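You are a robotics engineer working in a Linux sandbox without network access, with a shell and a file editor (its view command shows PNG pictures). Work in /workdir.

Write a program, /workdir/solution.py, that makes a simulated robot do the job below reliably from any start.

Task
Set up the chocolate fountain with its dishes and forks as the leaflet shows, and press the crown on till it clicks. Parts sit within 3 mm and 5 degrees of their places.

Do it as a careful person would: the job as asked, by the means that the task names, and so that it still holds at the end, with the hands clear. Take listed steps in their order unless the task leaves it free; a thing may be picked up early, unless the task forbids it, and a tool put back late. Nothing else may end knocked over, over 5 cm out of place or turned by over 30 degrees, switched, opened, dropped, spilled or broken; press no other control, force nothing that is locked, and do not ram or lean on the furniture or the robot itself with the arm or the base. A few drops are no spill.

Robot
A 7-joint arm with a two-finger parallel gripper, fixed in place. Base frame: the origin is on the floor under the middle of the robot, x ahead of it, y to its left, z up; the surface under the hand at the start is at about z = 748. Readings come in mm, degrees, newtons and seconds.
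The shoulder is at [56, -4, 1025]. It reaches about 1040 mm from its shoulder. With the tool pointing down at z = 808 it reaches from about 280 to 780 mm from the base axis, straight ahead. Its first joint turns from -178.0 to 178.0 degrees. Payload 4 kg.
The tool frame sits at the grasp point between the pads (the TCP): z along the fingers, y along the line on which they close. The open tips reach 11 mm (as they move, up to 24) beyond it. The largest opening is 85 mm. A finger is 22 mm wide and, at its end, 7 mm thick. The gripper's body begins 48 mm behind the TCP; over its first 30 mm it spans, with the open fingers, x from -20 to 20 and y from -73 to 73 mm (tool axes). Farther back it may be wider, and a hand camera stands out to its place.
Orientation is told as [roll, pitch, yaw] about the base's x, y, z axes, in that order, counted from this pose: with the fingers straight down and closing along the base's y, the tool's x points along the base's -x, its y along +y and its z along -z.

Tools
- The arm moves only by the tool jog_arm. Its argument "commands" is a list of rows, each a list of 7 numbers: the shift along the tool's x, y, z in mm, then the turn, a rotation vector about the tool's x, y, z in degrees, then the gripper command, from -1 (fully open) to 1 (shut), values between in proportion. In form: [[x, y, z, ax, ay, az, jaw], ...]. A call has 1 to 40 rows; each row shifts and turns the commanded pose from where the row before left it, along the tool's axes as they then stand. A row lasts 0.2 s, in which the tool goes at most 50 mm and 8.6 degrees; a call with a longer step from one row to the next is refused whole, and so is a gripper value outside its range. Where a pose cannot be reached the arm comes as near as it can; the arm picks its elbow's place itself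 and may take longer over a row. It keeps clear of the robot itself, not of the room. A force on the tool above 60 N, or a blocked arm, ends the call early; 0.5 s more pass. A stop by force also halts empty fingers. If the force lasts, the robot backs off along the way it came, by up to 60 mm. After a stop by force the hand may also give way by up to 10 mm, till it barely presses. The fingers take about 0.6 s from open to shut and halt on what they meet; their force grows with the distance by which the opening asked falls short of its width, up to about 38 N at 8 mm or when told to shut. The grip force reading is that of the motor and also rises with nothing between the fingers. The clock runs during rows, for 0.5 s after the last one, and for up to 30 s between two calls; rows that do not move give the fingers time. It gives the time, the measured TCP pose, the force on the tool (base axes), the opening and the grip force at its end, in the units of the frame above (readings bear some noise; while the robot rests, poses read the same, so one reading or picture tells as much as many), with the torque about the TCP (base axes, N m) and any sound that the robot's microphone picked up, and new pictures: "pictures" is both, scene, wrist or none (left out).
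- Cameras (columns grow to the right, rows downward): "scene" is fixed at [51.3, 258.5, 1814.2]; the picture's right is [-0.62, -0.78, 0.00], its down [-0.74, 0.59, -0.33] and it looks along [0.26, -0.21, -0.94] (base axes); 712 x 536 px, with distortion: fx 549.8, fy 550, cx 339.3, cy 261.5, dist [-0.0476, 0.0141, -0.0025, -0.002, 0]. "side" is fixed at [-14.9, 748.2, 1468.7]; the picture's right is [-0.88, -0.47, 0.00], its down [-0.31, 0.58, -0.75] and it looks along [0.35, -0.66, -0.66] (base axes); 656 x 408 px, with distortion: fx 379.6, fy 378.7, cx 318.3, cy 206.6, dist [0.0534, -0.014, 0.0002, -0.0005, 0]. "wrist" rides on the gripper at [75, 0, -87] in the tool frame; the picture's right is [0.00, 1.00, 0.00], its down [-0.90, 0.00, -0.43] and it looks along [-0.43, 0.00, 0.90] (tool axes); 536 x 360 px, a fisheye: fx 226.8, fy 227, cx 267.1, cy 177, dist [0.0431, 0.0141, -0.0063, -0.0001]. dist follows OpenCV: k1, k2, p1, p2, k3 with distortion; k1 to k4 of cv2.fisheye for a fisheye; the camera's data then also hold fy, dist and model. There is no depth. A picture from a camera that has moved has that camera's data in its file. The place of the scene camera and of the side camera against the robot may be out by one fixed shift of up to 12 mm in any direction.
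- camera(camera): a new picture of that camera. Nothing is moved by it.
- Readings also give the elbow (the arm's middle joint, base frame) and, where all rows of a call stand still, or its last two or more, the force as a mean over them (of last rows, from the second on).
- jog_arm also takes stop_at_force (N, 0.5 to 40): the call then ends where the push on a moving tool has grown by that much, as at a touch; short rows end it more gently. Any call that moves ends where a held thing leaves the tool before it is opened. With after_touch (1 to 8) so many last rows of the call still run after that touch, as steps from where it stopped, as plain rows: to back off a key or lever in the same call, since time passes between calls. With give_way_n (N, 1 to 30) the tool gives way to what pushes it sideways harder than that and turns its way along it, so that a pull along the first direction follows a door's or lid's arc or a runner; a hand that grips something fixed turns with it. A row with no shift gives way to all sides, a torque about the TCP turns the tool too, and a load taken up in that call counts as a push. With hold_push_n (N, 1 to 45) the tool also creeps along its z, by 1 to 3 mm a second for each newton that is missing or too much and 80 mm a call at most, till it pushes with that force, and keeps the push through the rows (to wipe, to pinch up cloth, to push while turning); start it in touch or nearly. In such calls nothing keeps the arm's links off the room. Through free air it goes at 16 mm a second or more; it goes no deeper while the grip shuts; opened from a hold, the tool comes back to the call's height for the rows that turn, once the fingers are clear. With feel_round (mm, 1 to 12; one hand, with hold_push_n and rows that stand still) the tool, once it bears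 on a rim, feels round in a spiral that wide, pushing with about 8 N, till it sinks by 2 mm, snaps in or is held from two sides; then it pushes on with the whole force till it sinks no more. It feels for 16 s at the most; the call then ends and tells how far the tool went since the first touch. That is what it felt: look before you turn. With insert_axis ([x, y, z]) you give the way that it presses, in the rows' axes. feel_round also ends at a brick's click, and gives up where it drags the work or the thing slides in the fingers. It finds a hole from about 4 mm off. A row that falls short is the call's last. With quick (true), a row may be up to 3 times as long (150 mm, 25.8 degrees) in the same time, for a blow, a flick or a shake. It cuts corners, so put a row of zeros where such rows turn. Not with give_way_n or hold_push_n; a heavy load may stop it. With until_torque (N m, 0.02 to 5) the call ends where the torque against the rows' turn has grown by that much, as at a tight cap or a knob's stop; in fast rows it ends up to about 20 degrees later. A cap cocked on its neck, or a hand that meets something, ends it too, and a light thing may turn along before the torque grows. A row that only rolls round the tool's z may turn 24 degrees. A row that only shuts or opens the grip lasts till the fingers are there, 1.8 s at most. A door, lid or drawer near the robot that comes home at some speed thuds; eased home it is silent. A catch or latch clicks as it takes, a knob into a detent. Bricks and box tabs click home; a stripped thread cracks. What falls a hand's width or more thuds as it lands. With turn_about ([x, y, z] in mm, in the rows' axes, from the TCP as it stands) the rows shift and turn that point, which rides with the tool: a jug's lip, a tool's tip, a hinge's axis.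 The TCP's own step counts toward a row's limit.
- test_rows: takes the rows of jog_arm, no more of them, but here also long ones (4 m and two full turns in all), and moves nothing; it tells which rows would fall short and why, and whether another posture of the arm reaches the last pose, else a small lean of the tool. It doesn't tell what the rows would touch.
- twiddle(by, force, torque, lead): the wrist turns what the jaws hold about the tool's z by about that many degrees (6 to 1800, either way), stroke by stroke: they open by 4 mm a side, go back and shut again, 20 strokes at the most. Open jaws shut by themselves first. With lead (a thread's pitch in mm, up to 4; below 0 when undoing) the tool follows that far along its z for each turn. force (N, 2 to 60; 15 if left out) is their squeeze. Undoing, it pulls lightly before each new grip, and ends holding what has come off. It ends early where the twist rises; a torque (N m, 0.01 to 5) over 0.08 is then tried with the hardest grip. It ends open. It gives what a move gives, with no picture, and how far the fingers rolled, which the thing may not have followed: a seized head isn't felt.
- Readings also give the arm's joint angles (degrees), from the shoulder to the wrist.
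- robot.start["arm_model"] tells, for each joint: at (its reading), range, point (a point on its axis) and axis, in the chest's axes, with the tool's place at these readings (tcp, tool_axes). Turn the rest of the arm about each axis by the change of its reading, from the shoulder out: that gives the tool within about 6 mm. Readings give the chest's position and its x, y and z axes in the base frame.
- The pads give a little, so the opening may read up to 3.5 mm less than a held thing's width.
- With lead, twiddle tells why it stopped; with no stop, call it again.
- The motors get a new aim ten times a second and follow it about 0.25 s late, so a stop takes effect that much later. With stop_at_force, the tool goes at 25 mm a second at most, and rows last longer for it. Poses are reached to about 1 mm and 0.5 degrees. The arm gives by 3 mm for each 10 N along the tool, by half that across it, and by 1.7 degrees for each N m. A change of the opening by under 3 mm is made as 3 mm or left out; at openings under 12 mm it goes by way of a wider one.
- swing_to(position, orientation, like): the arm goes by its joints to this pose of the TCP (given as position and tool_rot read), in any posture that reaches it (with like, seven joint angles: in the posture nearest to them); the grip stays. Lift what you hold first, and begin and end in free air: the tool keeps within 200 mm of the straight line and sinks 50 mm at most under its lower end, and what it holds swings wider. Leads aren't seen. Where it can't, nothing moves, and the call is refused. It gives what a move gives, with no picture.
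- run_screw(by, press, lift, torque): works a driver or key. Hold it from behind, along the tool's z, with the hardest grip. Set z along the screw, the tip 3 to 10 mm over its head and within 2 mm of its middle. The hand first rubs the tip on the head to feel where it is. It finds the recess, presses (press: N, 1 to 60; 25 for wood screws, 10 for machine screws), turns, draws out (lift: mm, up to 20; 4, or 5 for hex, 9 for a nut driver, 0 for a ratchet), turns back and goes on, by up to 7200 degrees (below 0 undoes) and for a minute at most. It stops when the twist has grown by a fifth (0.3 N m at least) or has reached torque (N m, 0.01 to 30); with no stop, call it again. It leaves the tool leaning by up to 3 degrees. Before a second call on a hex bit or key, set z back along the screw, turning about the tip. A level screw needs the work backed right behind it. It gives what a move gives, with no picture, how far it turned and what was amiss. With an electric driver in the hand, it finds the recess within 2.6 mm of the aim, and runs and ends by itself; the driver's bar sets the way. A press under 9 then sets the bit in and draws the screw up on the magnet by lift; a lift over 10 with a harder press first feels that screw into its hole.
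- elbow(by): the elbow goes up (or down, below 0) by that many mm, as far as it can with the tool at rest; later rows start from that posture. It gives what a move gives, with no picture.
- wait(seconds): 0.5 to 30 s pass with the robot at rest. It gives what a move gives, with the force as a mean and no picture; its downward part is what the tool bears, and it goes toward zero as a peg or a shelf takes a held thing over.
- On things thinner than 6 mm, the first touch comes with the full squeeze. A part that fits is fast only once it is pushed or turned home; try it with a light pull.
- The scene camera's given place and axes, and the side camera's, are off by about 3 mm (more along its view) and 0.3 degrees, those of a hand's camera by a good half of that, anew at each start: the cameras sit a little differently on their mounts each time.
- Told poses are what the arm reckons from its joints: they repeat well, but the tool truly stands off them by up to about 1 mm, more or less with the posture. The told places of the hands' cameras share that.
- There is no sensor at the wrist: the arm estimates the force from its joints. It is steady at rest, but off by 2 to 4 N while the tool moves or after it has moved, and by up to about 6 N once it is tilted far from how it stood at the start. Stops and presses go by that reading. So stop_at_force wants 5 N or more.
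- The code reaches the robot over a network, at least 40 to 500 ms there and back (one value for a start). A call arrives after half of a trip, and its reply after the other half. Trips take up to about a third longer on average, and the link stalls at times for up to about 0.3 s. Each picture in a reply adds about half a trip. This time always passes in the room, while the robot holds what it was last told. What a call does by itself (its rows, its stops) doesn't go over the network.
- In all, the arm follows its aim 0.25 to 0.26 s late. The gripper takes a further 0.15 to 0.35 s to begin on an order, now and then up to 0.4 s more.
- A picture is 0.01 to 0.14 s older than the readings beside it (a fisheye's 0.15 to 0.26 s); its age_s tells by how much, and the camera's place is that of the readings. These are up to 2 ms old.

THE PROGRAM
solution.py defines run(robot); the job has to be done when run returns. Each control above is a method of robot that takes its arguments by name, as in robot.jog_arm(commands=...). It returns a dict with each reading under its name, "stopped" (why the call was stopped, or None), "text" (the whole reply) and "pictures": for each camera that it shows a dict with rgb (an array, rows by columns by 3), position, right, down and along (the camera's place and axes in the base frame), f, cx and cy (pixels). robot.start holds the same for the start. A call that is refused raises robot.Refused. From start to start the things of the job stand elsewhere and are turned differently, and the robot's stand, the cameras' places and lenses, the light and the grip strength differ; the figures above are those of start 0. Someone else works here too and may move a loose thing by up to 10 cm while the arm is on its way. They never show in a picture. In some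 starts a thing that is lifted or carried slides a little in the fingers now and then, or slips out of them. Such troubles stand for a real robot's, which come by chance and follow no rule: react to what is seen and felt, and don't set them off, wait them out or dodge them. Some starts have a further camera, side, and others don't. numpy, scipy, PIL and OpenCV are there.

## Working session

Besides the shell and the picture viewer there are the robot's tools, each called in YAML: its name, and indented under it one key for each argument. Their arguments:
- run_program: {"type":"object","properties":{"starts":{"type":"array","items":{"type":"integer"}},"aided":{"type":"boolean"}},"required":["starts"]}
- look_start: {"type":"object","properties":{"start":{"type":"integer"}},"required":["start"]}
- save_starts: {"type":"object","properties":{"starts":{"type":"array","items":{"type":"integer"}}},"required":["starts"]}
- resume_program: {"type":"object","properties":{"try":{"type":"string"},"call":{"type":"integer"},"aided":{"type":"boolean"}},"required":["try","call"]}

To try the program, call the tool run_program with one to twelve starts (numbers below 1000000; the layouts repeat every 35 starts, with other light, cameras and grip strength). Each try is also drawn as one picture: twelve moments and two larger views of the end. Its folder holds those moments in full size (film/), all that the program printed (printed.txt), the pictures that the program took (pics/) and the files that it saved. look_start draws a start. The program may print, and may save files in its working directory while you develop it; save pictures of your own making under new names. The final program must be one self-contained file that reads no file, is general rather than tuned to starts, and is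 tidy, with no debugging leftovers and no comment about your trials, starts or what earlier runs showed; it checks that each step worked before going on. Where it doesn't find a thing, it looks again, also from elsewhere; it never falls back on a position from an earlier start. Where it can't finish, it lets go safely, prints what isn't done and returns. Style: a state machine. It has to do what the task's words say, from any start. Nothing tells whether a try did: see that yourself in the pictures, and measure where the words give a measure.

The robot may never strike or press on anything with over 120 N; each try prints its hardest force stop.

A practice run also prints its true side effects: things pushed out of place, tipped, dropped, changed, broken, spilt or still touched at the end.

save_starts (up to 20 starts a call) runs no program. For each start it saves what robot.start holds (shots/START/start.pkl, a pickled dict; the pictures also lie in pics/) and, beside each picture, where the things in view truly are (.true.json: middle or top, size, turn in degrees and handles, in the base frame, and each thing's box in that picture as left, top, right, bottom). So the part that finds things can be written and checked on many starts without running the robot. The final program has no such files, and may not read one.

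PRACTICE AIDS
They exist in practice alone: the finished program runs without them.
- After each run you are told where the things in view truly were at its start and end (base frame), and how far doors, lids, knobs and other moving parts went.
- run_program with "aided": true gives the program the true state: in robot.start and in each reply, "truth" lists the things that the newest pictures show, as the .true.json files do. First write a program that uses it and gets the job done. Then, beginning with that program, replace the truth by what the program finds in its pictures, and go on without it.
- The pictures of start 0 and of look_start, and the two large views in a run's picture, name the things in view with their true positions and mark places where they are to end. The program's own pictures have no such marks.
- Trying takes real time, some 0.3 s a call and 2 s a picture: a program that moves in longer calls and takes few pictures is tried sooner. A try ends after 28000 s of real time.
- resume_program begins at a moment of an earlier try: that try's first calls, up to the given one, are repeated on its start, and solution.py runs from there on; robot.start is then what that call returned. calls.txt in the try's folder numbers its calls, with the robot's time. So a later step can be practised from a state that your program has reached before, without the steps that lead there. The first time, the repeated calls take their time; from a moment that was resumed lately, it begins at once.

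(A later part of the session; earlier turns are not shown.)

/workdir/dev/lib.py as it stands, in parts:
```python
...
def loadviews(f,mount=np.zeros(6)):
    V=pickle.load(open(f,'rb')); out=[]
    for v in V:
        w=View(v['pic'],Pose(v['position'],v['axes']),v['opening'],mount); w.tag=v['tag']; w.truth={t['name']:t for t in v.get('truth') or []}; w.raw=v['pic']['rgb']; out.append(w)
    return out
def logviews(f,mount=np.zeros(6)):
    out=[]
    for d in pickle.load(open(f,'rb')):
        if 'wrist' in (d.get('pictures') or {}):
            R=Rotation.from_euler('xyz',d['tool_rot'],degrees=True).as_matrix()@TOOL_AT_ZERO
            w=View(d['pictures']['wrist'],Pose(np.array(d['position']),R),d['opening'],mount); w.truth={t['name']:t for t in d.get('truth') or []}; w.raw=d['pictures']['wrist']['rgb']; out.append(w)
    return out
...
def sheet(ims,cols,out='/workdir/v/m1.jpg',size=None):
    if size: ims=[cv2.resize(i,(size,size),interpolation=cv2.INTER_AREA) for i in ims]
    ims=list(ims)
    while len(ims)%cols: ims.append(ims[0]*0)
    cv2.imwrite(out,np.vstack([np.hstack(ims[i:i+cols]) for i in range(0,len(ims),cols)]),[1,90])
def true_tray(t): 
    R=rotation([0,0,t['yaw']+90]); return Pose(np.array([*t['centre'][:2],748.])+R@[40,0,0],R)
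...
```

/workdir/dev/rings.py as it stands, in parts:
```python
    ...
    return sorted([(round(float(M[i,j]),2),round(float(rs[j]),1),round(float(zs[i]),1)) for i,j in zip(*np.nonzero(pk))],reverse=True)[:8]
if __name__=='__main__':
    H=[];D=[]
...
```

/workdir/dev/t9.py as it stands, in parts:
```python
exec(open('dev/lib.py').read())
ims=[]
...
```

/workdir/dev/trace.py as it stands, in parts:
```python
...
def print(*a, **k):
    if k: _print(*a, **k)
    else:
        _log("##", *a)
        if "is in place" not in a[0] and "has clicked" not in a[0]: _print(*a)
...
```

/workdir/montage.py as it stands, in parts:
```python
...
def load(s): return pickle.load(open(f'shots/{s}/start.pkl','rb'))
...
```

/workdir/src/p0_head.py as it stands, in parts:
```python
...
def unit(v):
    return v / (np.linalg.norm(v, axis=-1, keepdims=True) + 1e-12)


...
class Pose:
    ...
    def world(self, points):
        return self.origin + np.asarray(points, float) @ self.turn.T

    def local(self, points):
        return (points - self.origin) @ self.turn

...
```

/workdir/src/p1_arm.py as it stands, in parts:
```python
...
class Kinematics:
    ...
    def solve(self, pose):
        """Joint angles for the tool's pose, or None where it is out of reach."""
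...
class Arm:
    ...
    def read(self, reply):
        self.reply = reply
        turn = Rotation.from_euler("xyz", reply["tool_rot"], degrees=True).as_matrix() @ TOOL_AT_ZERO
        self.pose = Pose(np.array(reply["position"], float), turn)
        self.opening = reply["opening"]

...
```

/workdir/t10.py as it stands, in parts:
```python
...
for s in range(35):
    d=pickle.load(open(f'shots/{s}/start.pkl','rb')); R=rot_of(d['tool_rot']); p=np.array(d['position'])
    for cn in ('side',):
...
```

View /workdir/v/m1.jpg

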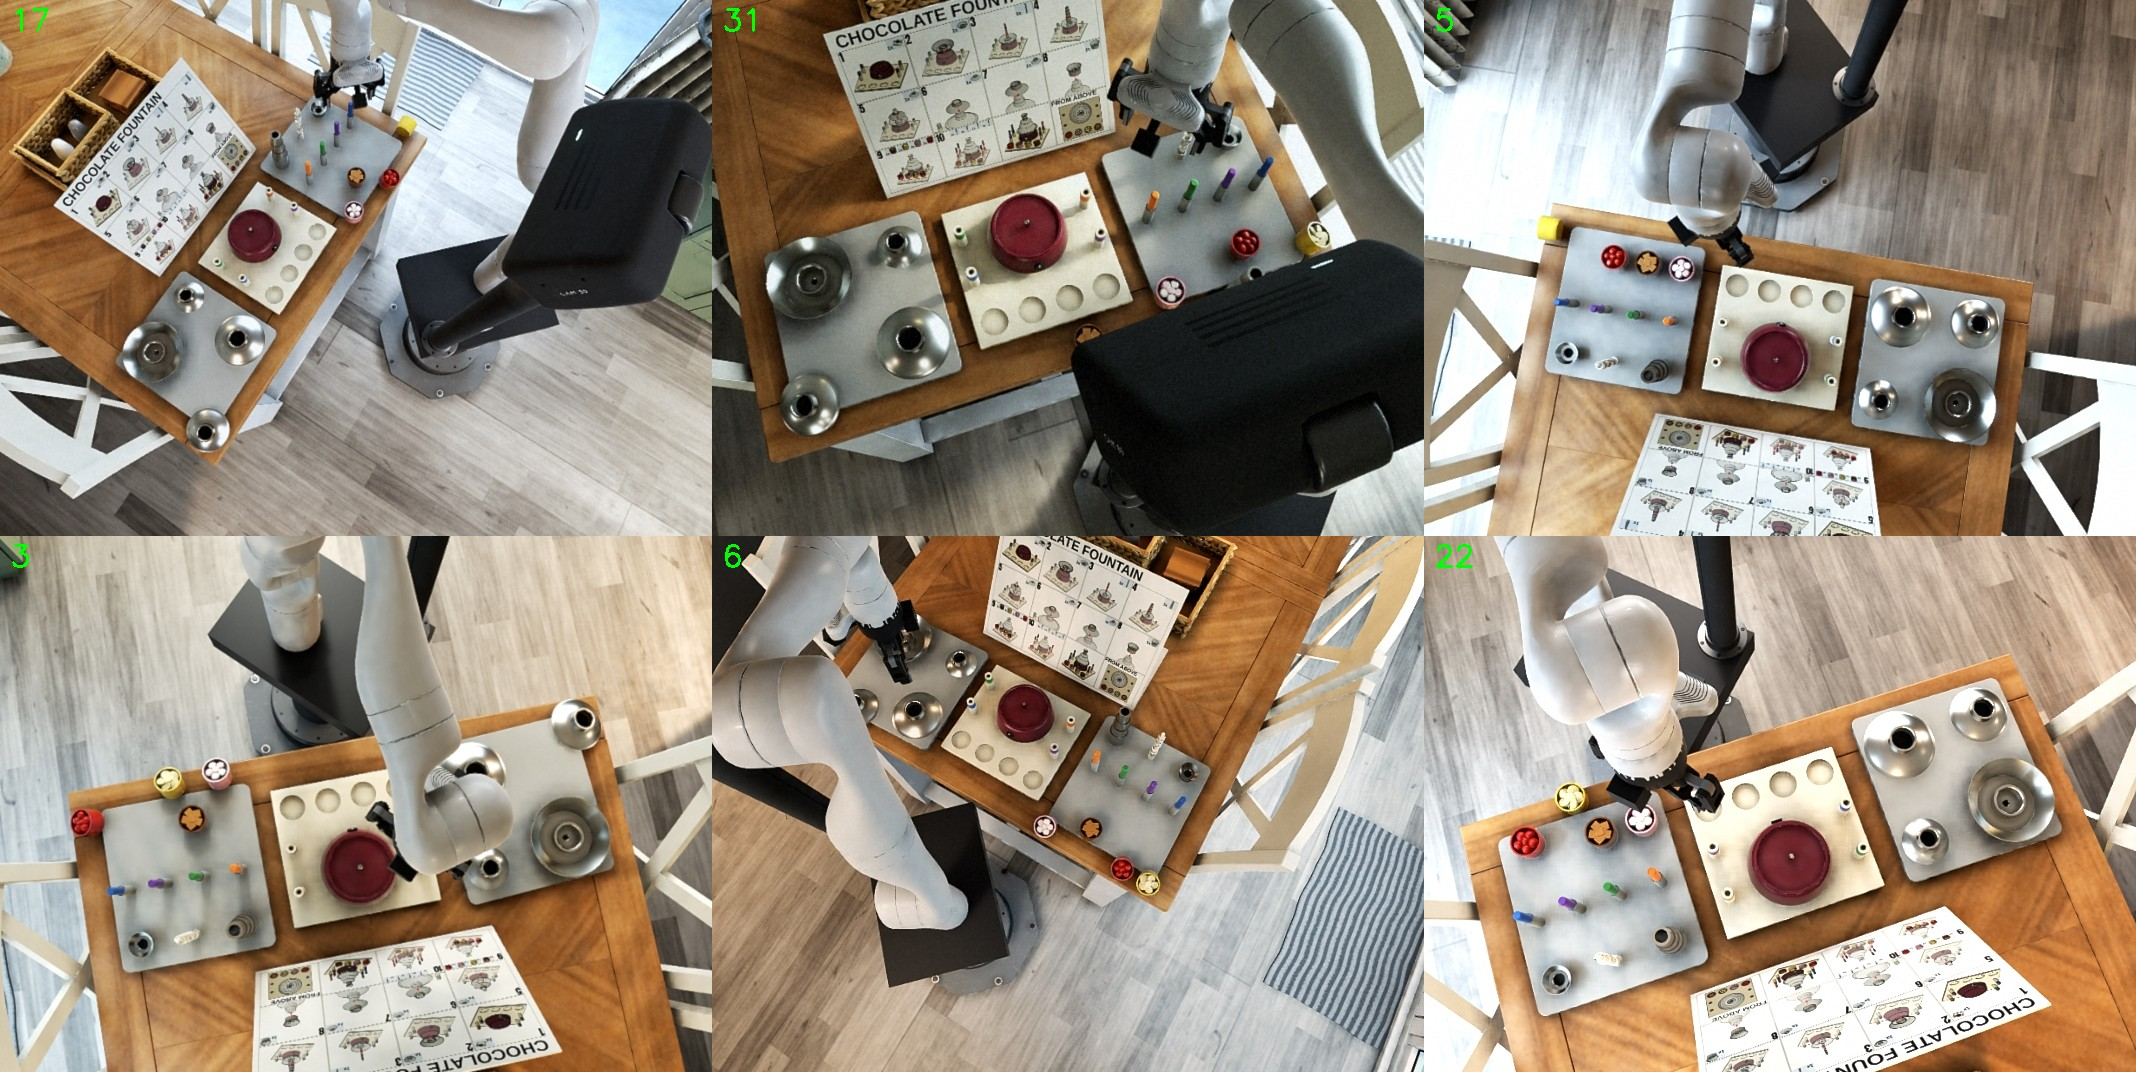

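```bash
cd /workdir && cat > dev/chair.py <<'E'
exec(open('dev/lib.py').read())
def scene_top(s,cam='scene',z=748,sc=0.5):
    st=pickle.load(open(f'shots/{s}/start.pkl','rb')); p=st['pictures'][cam]
    T=None
    for c in st['pictures']:
        for t in json.load(open(f'shots/{s}/pics/000_{c}.true.json'))['things']:
            if 'base' in t['name']: T=t
    tr=true_tray(T)
    xs=np.arange(450,-300,-1/sc); ys=np.arange(750,-750,-1/sc)
    X,Y=np.meshgrid(xs,ys,indexing='ij'); W=tr.world(np.dstack([X,Y,X*0+z-748]).reshape(-1,3))
    R=np.array([p['right'],p['down'],p['along']]); K=np.array([[p['f'],0,p['cx']],[0,p.get('fy',p['f']),p['cy']],[0,0,1]])
    u,_=cv2.projectPoints((W-p['position'])@R.T,np.zeros(3),np.zeros(3),K,np.array(p.get('dist',[0]*5),float))
    u=u.reshape(*X.shape,2).astype(np.float32)
    im=cv2.remap(p['rgb'][:,:,::-1].copy(),u,None,cv2.INTER_LINEAR)
    for y in (500,-500,450,-450): cv2.line(im,(int((750-y)*sc),0),(int((750-y)*sc),999),(0,255,0) if abs(y)==500 else (255,0,0),1)
    for x in (-200,-100,150): cv2.line(im,(0,int((450-x)*sc)),(9999,int((450-x)*sc)),(0,255,0),1)
    cv2.putText(im,str(s),(10,30),0,1,(0,0,255),2)
    return im
if __name__=='__main__':
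    sheet([scene_top(int(s),sc=0.44) for s in sys.argv[1:]],3)
E
python dev/chair.py 17 31 5 3 6 22 0 2 4 11 13 25
```

```text
(no output)
```

View /workdir/v/m1.jpg

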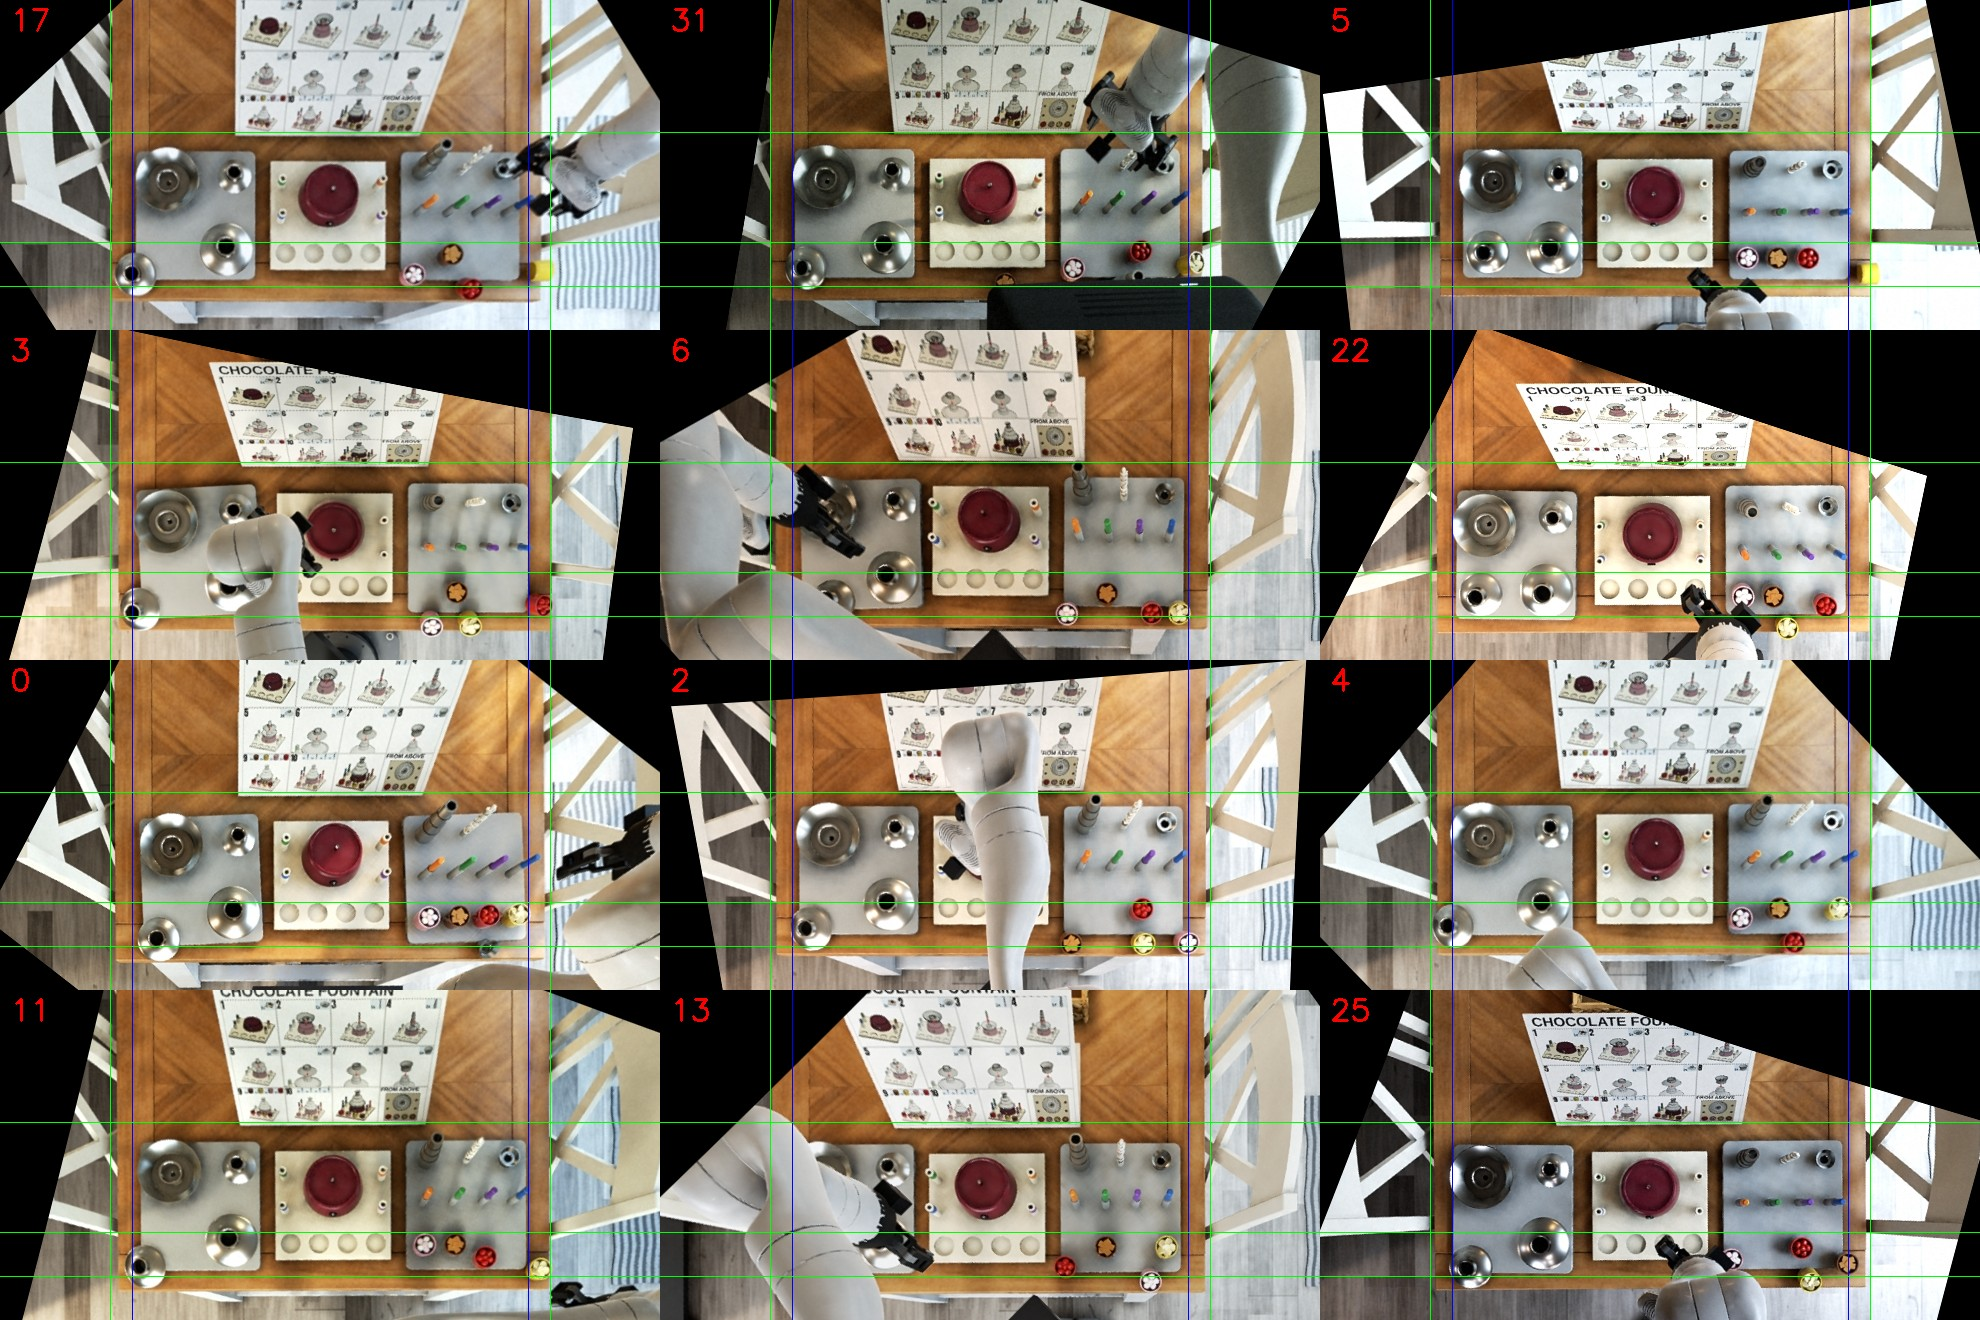

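```bash
cd /workdir && cat > dev/chair2.py <<'E'
exec(open('dev/chair.py').read().split("if __name__")[0])
def cam(s):
    st=pickle.load(open(f'shots/{s}/start.pkl','rb')); p=st['pictures']['scene']
    for c in st['pictures']:
        for t in json.load(open(f'shots/{s}/pics/000_{c}.true.json'))['things']:
            if 'base' in t['name']: T=t
    return true_tray(T).local(np.array(p['position']))
def tri(obs):
    A=0;b=0
    for s,(x,y) in obs.items():
        c=cam(s); d=unit(np.array([x,y,0])-c); M=np.eye(3)-np.outer(d,d); A=A+M; b=b+M@c; print(s,c)
    return np.linalg.solve(A,b)
print('left',tri({17:(30,723),5:(-55,705),4:(14,739),25:(-84,716)}))
print('right',tri({6:(-5,-693),13:(-43,-698),2:(-73,-682)}))
ims=[]
for z in (748,848,948):
    for s in (17,5,2): ims.append(scene_top(s,z=z,sc=0.44))
sheet(ims,3)
E
python dev/chair2.py
```

```text
17 [-385.63  219.2  1110.3 ]
5 [ -68.78  -44.76 1132.7 ]
4 [-316.13   93.27 1137.9 ]
25 [ -45.16  -42.5  1128.3 ]
left [-58.58 601.7  203.85]
6 [-395.89 -307.38 1063.7 ]
13 [-306.93 -275.84 1074.9 ]
2 [-360.89  -12.73 1114.2 ]
right [ -63.22 -657.09   77.5 ]
```

View /workdir/v/m1.jpg

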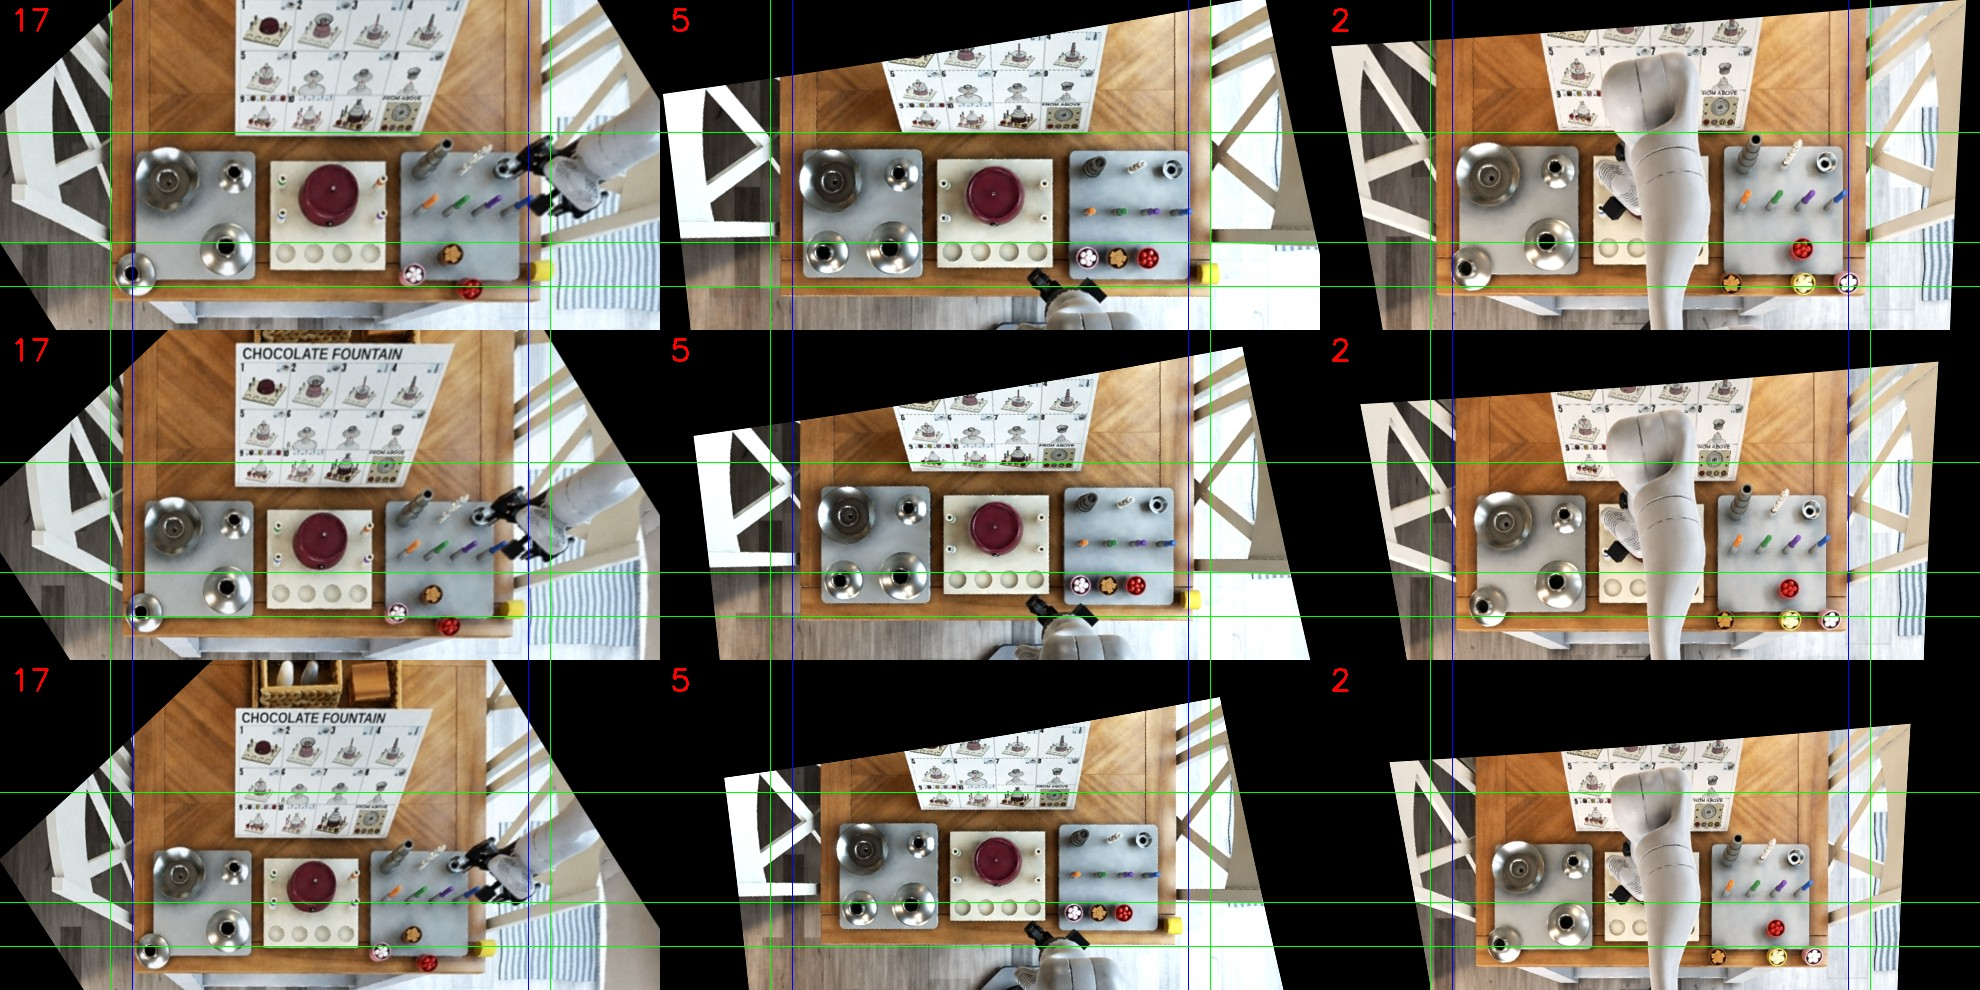

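```bash
cd /workdir && grep -n "banana" runs/014_start87/trace.txt | head -60; sed -n "$(grep -n 'NEXT_PART banana' runs/014_start87/trace.txt | head -1 | cut -d: -f1),+95p" runs/014_start87/trace.txt | cut -c1-220
```

```text
29:  search banana dish 0.17 [-128.8   96.1    5.4] tilt 20.0 ERR [-376.6  437.6    1.5] truetilt 87
273:NEXT_PART banana dish -> FIND_PART t=538 call 290 cpu 80 J3 -17.9
282:  search banana dish 0.65 [-166.4 -454.8   24.1] tilt 87.6 ERR [0.4 1.5 2. ] truetilt 87
283:FIND_PART banana dish -> FIND_PART t=563 call 306 cpu 94 J3 13.3
287:FIND_PART banana dish -> TAKE t=581 call 310 cpu 94 J3 5.7
293:## The fingers missed the banana dish.
294:TAKE banana dish -> FIND_PART t=601 call 319 cpu 97 J3 -11.5
300:FIND_PART banana dish -> TAKE t=615 call 327 cpu 97 J3 22.3
313:TAKE banana dish -> FIND_PART t=650 call 338 cpu 100 J3 -0.9
320:FIND_PART banana dish -> TAKE t=657 call 343 cpu 100 J3 -7.3
333:TAKE banana dish -> CARRY t=677 call 352 cpu 105 J3 -11.4
339:CARRY banana dish -> SET_DOWN t=694 call 356 cpu 105 J3 1.1
345:SET_DOWN banana dish -> FIND_PART t=705 call 361 cpu 105 J3 1.0
353:FIND_PART banana dish -> TAKE t=715 call 367 cpu 105 J3 -9.9
366:TAKE banana dish -> CARRY t=731 call 376 cpu 108 J3 -8.5
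373:CARRY banana dish -> INSERT t=742 call 380 cpu 108 J3 -26.6
382:INSERT banana dish -> CHECK t=753 call 386 cpu 109 J3 -27.6
390:  seated banana dish 0.70 [-125.8  -32.1    9.4] tilt 0.0 ERR [ 0.9 -0.4  1.7] truetilt 0
391:CHECK banana dish -> NEXT_PART t=760 call 391 cpu 109 J3 12.0
689:  seated banana dish 0.66 [-125.9  -31.9    7.8] tilt 0.0 ERR [ 1.2 -0.7  0.1] truetilt 0
NEXT_PART banana dish -> FIND_PART t=538 call 290 cpu 80 J3 -17.9
  elbow 292 [95.8, 62.7, -24.7, 17.9, 23.8, 78.7, -4.3] -> [97.7, 61.9, -9.7, 17.9, 9.3, 78.3, -1.8] dt 1.7 moved [0.4 0.  0.3]
  view 75 call 294
  view 76 call 296
  view 77 call 298
  view 78 call 300
  view 79 call 302
  view 80 call 304
  view 81 call 306
  search banana dish 0.65 [-166.4 -454.8   24.1] tilt 87.6 ERR [0.4 1.5 2. ] truetilt 87
FIND_PART banana dish -> FIND_PART t=563 call 306 cpu 94 J3 13.3
  view 82 call 308
  view 83 call 310
  measure 0.60 [65. 57.] [-167.9 -455.6   21.9] tilt 85.8 ERR [-0.1  0.   0.4] truetilt 87
FIND_PART banana dish -> TAKE t=581 call 310 cpu 94 J3 5.7
  plan Plan(lean=-25, spin=np.float64(7.5), opening=64, spot=None) [138.4  60.8  -9.2]
  elbow 313 [-28.3, 81.9, -59.0, 52.0, 9.5, 102.7, 129.8] -> [-13.0, 70.3, -7.6, 53.4, -28.7, 107.1, 155.4] dt 2.7 moved [ 0.2  0.2 -0.1]
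  view 84 call 315
  measure 0.58 [69. 52. 57.] [-167.8 -456.1   21.7] tilt 85.1 ERR [ 0.4 -0.2  0.4] truetilt 87
  jog 318 {'stop_at_force': 8} [-172.4 -497.6   65.9] tilt 120.0 F [-3.5, -3.5, 0.5] w 64.4 stopped in row 4: the force on the tool changed by as much a 
## The fingers missed the banana dish.
TAKE banana dish -> FIND_PART t=601 call 319 cpu 97 J3 -11.5
  elbow 322 [60.1, 29.1, 53.0, 115.0, -37.2, 40.5, 28.2] -> [47.4, 24.4, 33.9, 114.6, -22.7, 35.3, 14.3] dt 1.6 moved [ 0.2 -0.2 -0.3]
  view 85 call 324
  elbow 326 [19.6, 28.7, 22.3, 117.0, -29.1, 28.1, 38.0] -> [19.7, 28.7, 22.3, 117.0, -29.0, 28.0, 37.9] dt 1.1 moved [-0.1  0.  -0.2]
  view 86 call 327
  measure 0.61 [61. 60.] [-167.8 -455.1   22.5] tilt 87.7 ERR [-0.4  0.3  0.3] truetilt 87
FIND_PART banana dish -> TAKE t=615 call 327 cpu 97 J3 22.3
  plan Plan(lean=45, spin=np.float64(-180.0), opening=64, spot=array([ 59.3, 834.6, 761.4])) [-42.7 -42.7   1.8]
  elbow 330 [8.3, 60.1, 28.4, 67.4, -43.0, 99.5, -15.3] -> [-1.7, 58.2, 6.4, 66.7, -29.2, 92.6, -25.0] dt 1.7 moved [-0.1  0.1 -0.2]
  SHORT [-165.6 -487.4   80.9] tilt 138.1 goal [-168.  -493.9   77.1] tilt 137.3 [-1.4, 58.5, 6.2, 67.8, -29.2, 90.4, -23.8] chest axes: [[1.0, 0.0, 0.0003], [0.0, 1.0, -0.0001], [-0.0003, 0.0001, 1.0]]
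  SHORT [-164.  -497.5  295.7] tilt 136.7 goal [-165.6 -487.4  300. ] tilt 138.1 [-3.1, 48.2, 5.4, 48.6, -31.4, 117.8, -39.6] chest axes: [[1.0, 0.0, 0.0], [0.0, 1.0, 0.0], [0.0, 0.0, 1.0]]
  swing 333 True [10.3, 13.2, -0.7, 92.9, 0.3, 58.8, -0.3]
  jog 334 {} [-153.9 -505.1  142.8] tilt 153.3 F [0.7, -0.9, -1.8] w 64.4 stopped in row 19: the force on the tool passed its limit at {'stops so far': '1, the hardest at 62 N'}
  jog 335 {} [-167.3 -493.9  170.1] tilt 137.1 F [2.0, 0.8, 1.1] w 64.4  {'stops so far': '1, the hardest at 62 N'}
  jog 336 {} [-165.6 -488.3   82.2] tilt 138.4 F [-6.8, 6.4, 10.1] w 64.4  {'stops so far': '1, the hardest at 62 N'}
  SHORT [-165.6 -488.3   82.2] tilt 138.4 goal [-168.  -493.9   77.1] tilt 137.3 [-3.6, 58.2, 1.9, 67.9, -26.3, 89.0, -26.3] stops so far: 1, the hardest at 62 N
  jog 337 {} [-164.3 -499.3  297.3] tilt 137.0 F [0.9, 0.2, 0.1] w 64.4  {'stops so far': '1, the hardest at 62 N'}
  SHORT [-164.3 -499.3  297.3] tilt 137.0 goal [-165.6 -488.3  300. ] tilt 138.4 [-5.0, 47.8, 1.2, 48.8, -29.1, 116.6, -41.4] stops so far: 1, the hardest at 62 N
  swing 338 True [9.9, 13.5, -0.9, 92.6, 0.3, 59.1, 0.0]
TAKE banana dish -> FIND_PART t=650 call 338 cpu 100 J3 -0.9
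  jog 339 {} [-163.9 -499.4  299.8] tilt 165.2 F [1.5, 1.1, -0.2] w 85.3  {'stops so far': '1, the hardest at 62 N'}
  jog 340 {} [-157.4 -407.6   90.6] tilt 167.8 F [1.3, 1.1, -0.7] w 85.3  {'stops so far': '1, the hardest at 62 N'}
  view 87 call 341
  jog 342 {} [-224.  -513.    90.4] tilt 167.8 F [-0.4, 1.1, 1.4] w 85.3  {'stops so far': '1, the hardest at 62 N'}
  view 88 call 343
  measure 0.57 [60. 55.] [-167.8 -455.5   22.4] tilt 86.5 ERR [-0.1  0.2  0.7] truetilt 87
FIND_PART banana dish -> TAKE t=657 call 343 cpu 100 J3 -7.3
  plan Plan(lean=50, spin=np.float64(-157.5), opening=64, spot=array([ 59.3, 834.6, 761.4])) [-40.6 -36.2  24.2]
  jog 344 {} [-223.9 -512.9   90.5] tilt 167.8 F [-0.4, 1.0, 1.4] w 64.4  {'stops so far': '1, the hardest at 62 N'}
  jog 345 {} [-187.8 -494.3  104.2] tilt 137.5 F [0.9, -0.2, 0.1] w 64.4  {'stops so far': '1, the hardest at 62 N'}
  jog 346 {} [-187.8 -494.3   73.7] tilt 137.5 F [-0.3, 0.7, 0.3] w 64.4  {'stops so far': '1, the hardest at 62 N'}
  view 89 call 347
  measure 0.66 [63. 55. 77.] [-167.7 -455.7   22.4] tilt 85.6 ERR [0.  0.1 0.9] truetilt 87
  jog 348 {} [-188.1 -494.8   74.9] tilt 138.1 F [0.8, 0.4, 0.8] w 64.4  {'stops so far': '1, the hardest at 62 N'}
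  jog 349 {'stop_at_force': 8} [-170.8 -493.3   36.9] tilt 138.1 F [1.2, 0.0, 1.3] w 64.4  {'stops so far': '1, the hardest at 62 N'}
  jog 350 {} [-170.9 -493.9   37.1] tilt 138.0 F [0.9, -0.3, 4.9] w 47.2  {'stops so far': '1, the hardest at 62 N'}
  grip 47.2 48.8
  view 90 call 351
  jog 352 {} [-183.9 -494.5   63.8] tilt 138.2 F [0.9, 0.8, -0.1] w 47.2  {'stops so far': '1, the hardest at 62 N'}
TAKE banana dish -> CARRY t=677 call 352 cpu 105 J3 -11.4
  jog 353 {} [  95.  -111.1  184.4] tilt 163.1 F [1.1, 0.5, -0.3] w 47.2  {'stops so far': '1, the hardest at 62 N'}
  jog 354 {} [ 22.4 351.1 184.1] tilt 130.0 F [0.4, -0.8, -2.7] w 47.2  {'stops so far': '1, the hardest at 62 N'}
  jog 355 {} [ 23.4 350.1 102.3] tilt 130.0 F [-1.7, -1.2, -0.6] w 47.2  {'stops so far': '1, the hardest at 62 N'}
  view 91 call 356
  held 0.82 foot change [ 0.7 -0.5  0.1] swing 0.2 ERR [ 0.9 -0.4 -0.2] truetilt 2
CARRY banana dish -> SET_DOWN t=694 call 356 cpu 105 J3 1.1
  jog 357 {} [ 22.  350.1 107. ] tilt 130.0 F [-1.5, -0.2, -1.1] w 47.2  {'stops so far': '1, the hardest at 62 N'}
  jog 358 {} [ 22.7 350.9  78. ] tilt 130.2 F [0.7, -1.5, 0.0] w 47.2  {'stops so far': '1, the hardest at 62 N'}
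  jog 359 {'stop_at_force': 6} [ 22.7 351.3  52.6] tilt 130.1 F [1.1, -0.4, 1.8] w 47.2 stopped in row 9: the force on the tool changed by as much a {'stops so far': '1, the hardest at 62 N'}
  jog 360 {} [ 22.4 350.5  52.3] tilt 130.1 F [0.5, 0.1, 1.0] w 57.5  {'stops so far': '1, the hardest at 62 N'}
  jog 361 {} [ 22.  350.8 104.6] tilt 130.1 F [-1.0, -1.0, 0.0] w 57.5  {'stops so far': '1, the hardest at 62 N'}
SET_DOWN banana dish -> FIND_PART t=705 call 361 cpu 105 J3 1.0
  jog 362 {} [ 22.  350.8 104.6] tilt 130.1 F [-1.1, -0.7, 0.0] w 85.3  {'stops so far': '1, the hardest at 62 N'}
  jog 363 {} [-50.6 365.4 274. ] tilt 158.4 F [1.9, -0.1, 1.5] w 85.3  {'stops so far': '1, the hardest at 62 N'}
  jog 364 {} [-41.3 376.4  93.7] tilt 158.4 F [0.9, -0.2, 0.9] w 85.3  {'stops so far': '1, the hardest at 62 N'}
  view 92 call 365
  jog 366 {} [ 46.5 287.7  94. ] tilt 158.4 F [-1.2, -0.3, -0.1] w 85.3  {'stops so far': '1, the hardest at 62 N'}
  view 93 call 367
  measure 0.69 [70. 67.] [ 32.2 360.1  13.8] tilt 0.0 ERR [ 0.7 -0.7  2.1] truetilt 0
FIND_PART banana dish -> TAKE t=715 call 367 cpu 105 J3 -9.9
  plan Plan(lean=25, spin=np.float64(90.0), opening=64, spot=None) [90. 25.  0.]
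  jog 368 {} [ 46.3 288.2  94.2] tilt 158.4 F [-1.2, -0.3, 0.1] w 64.4  {'stops so far': '1, the hardest at 62 N'}
  jog 369 {} [ 27.6 356.1  99.8] tilt 155.3 F [-0.7, 0.3, -0.9] w 64.4  {'stops so far': '1, the hardest at 62 N'}
  jog 370 {} [ 28.5 355.2  84.9] tilt 155.3 F [-1.2, 0.8, -0.4] w 64.4  {'stops so far': '1, the hardest at 62 N'}
  view 94 call 371
  measure 0.73 [68. 70. 81.] [ 32.2 360.1  13.7] tilt 0.0 ERR [ 0.6 -0.7  2. ] truetilt 0
  jog 372 {} [ 28.  355.9  83.1] tilt 155.1 F [-0.8, 0.8, -0.9] w 64.4  {'stops so far': '1, the hardest at 62 N'}
  jog 373 {'stop_at_force': 8} [ 27.8 355.7  51.9] tilt 155.1 F [-1.6, 1.6, 2.0] w 64.4  {'stops so far': '1, the hardest at 62 N'}
  jog 374 {} [ 27.6 355.6  51.9] tilt 155.2 F [-1.6, 1.1, 1.7] w 46.8  {'stops so far': '1, the hardest at 62 N'}
  grip 46.8 48.5
  view 95 call 375
  jog 376 {} [ 27.6 356.1  81.6] tilt 155.2 F [-1.9, 1.5, -0.1] w 46.8  {'stops so far': '1, the hardest at 62 N'}
TAKE banana dish -> CARRY t=731 call 376 cpu 108 J3 -8.5
  jog 377 {} [-129.   -37.8  217.7] tilt 155.2 F [-0.8, 0.8, -0.1] w 46.8  {'stops so far': '1, the hardest at 62 N'}
  elbow 378 [26.4, 22.9, -39.1, 105.6, -7.8, 40.8, 56.4] -> [36.3, 20.2, -25.1, 105.9, -17.3, 42.1, 65.0] dt 1.5 moved [-0.1  0.1  0. ]
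```

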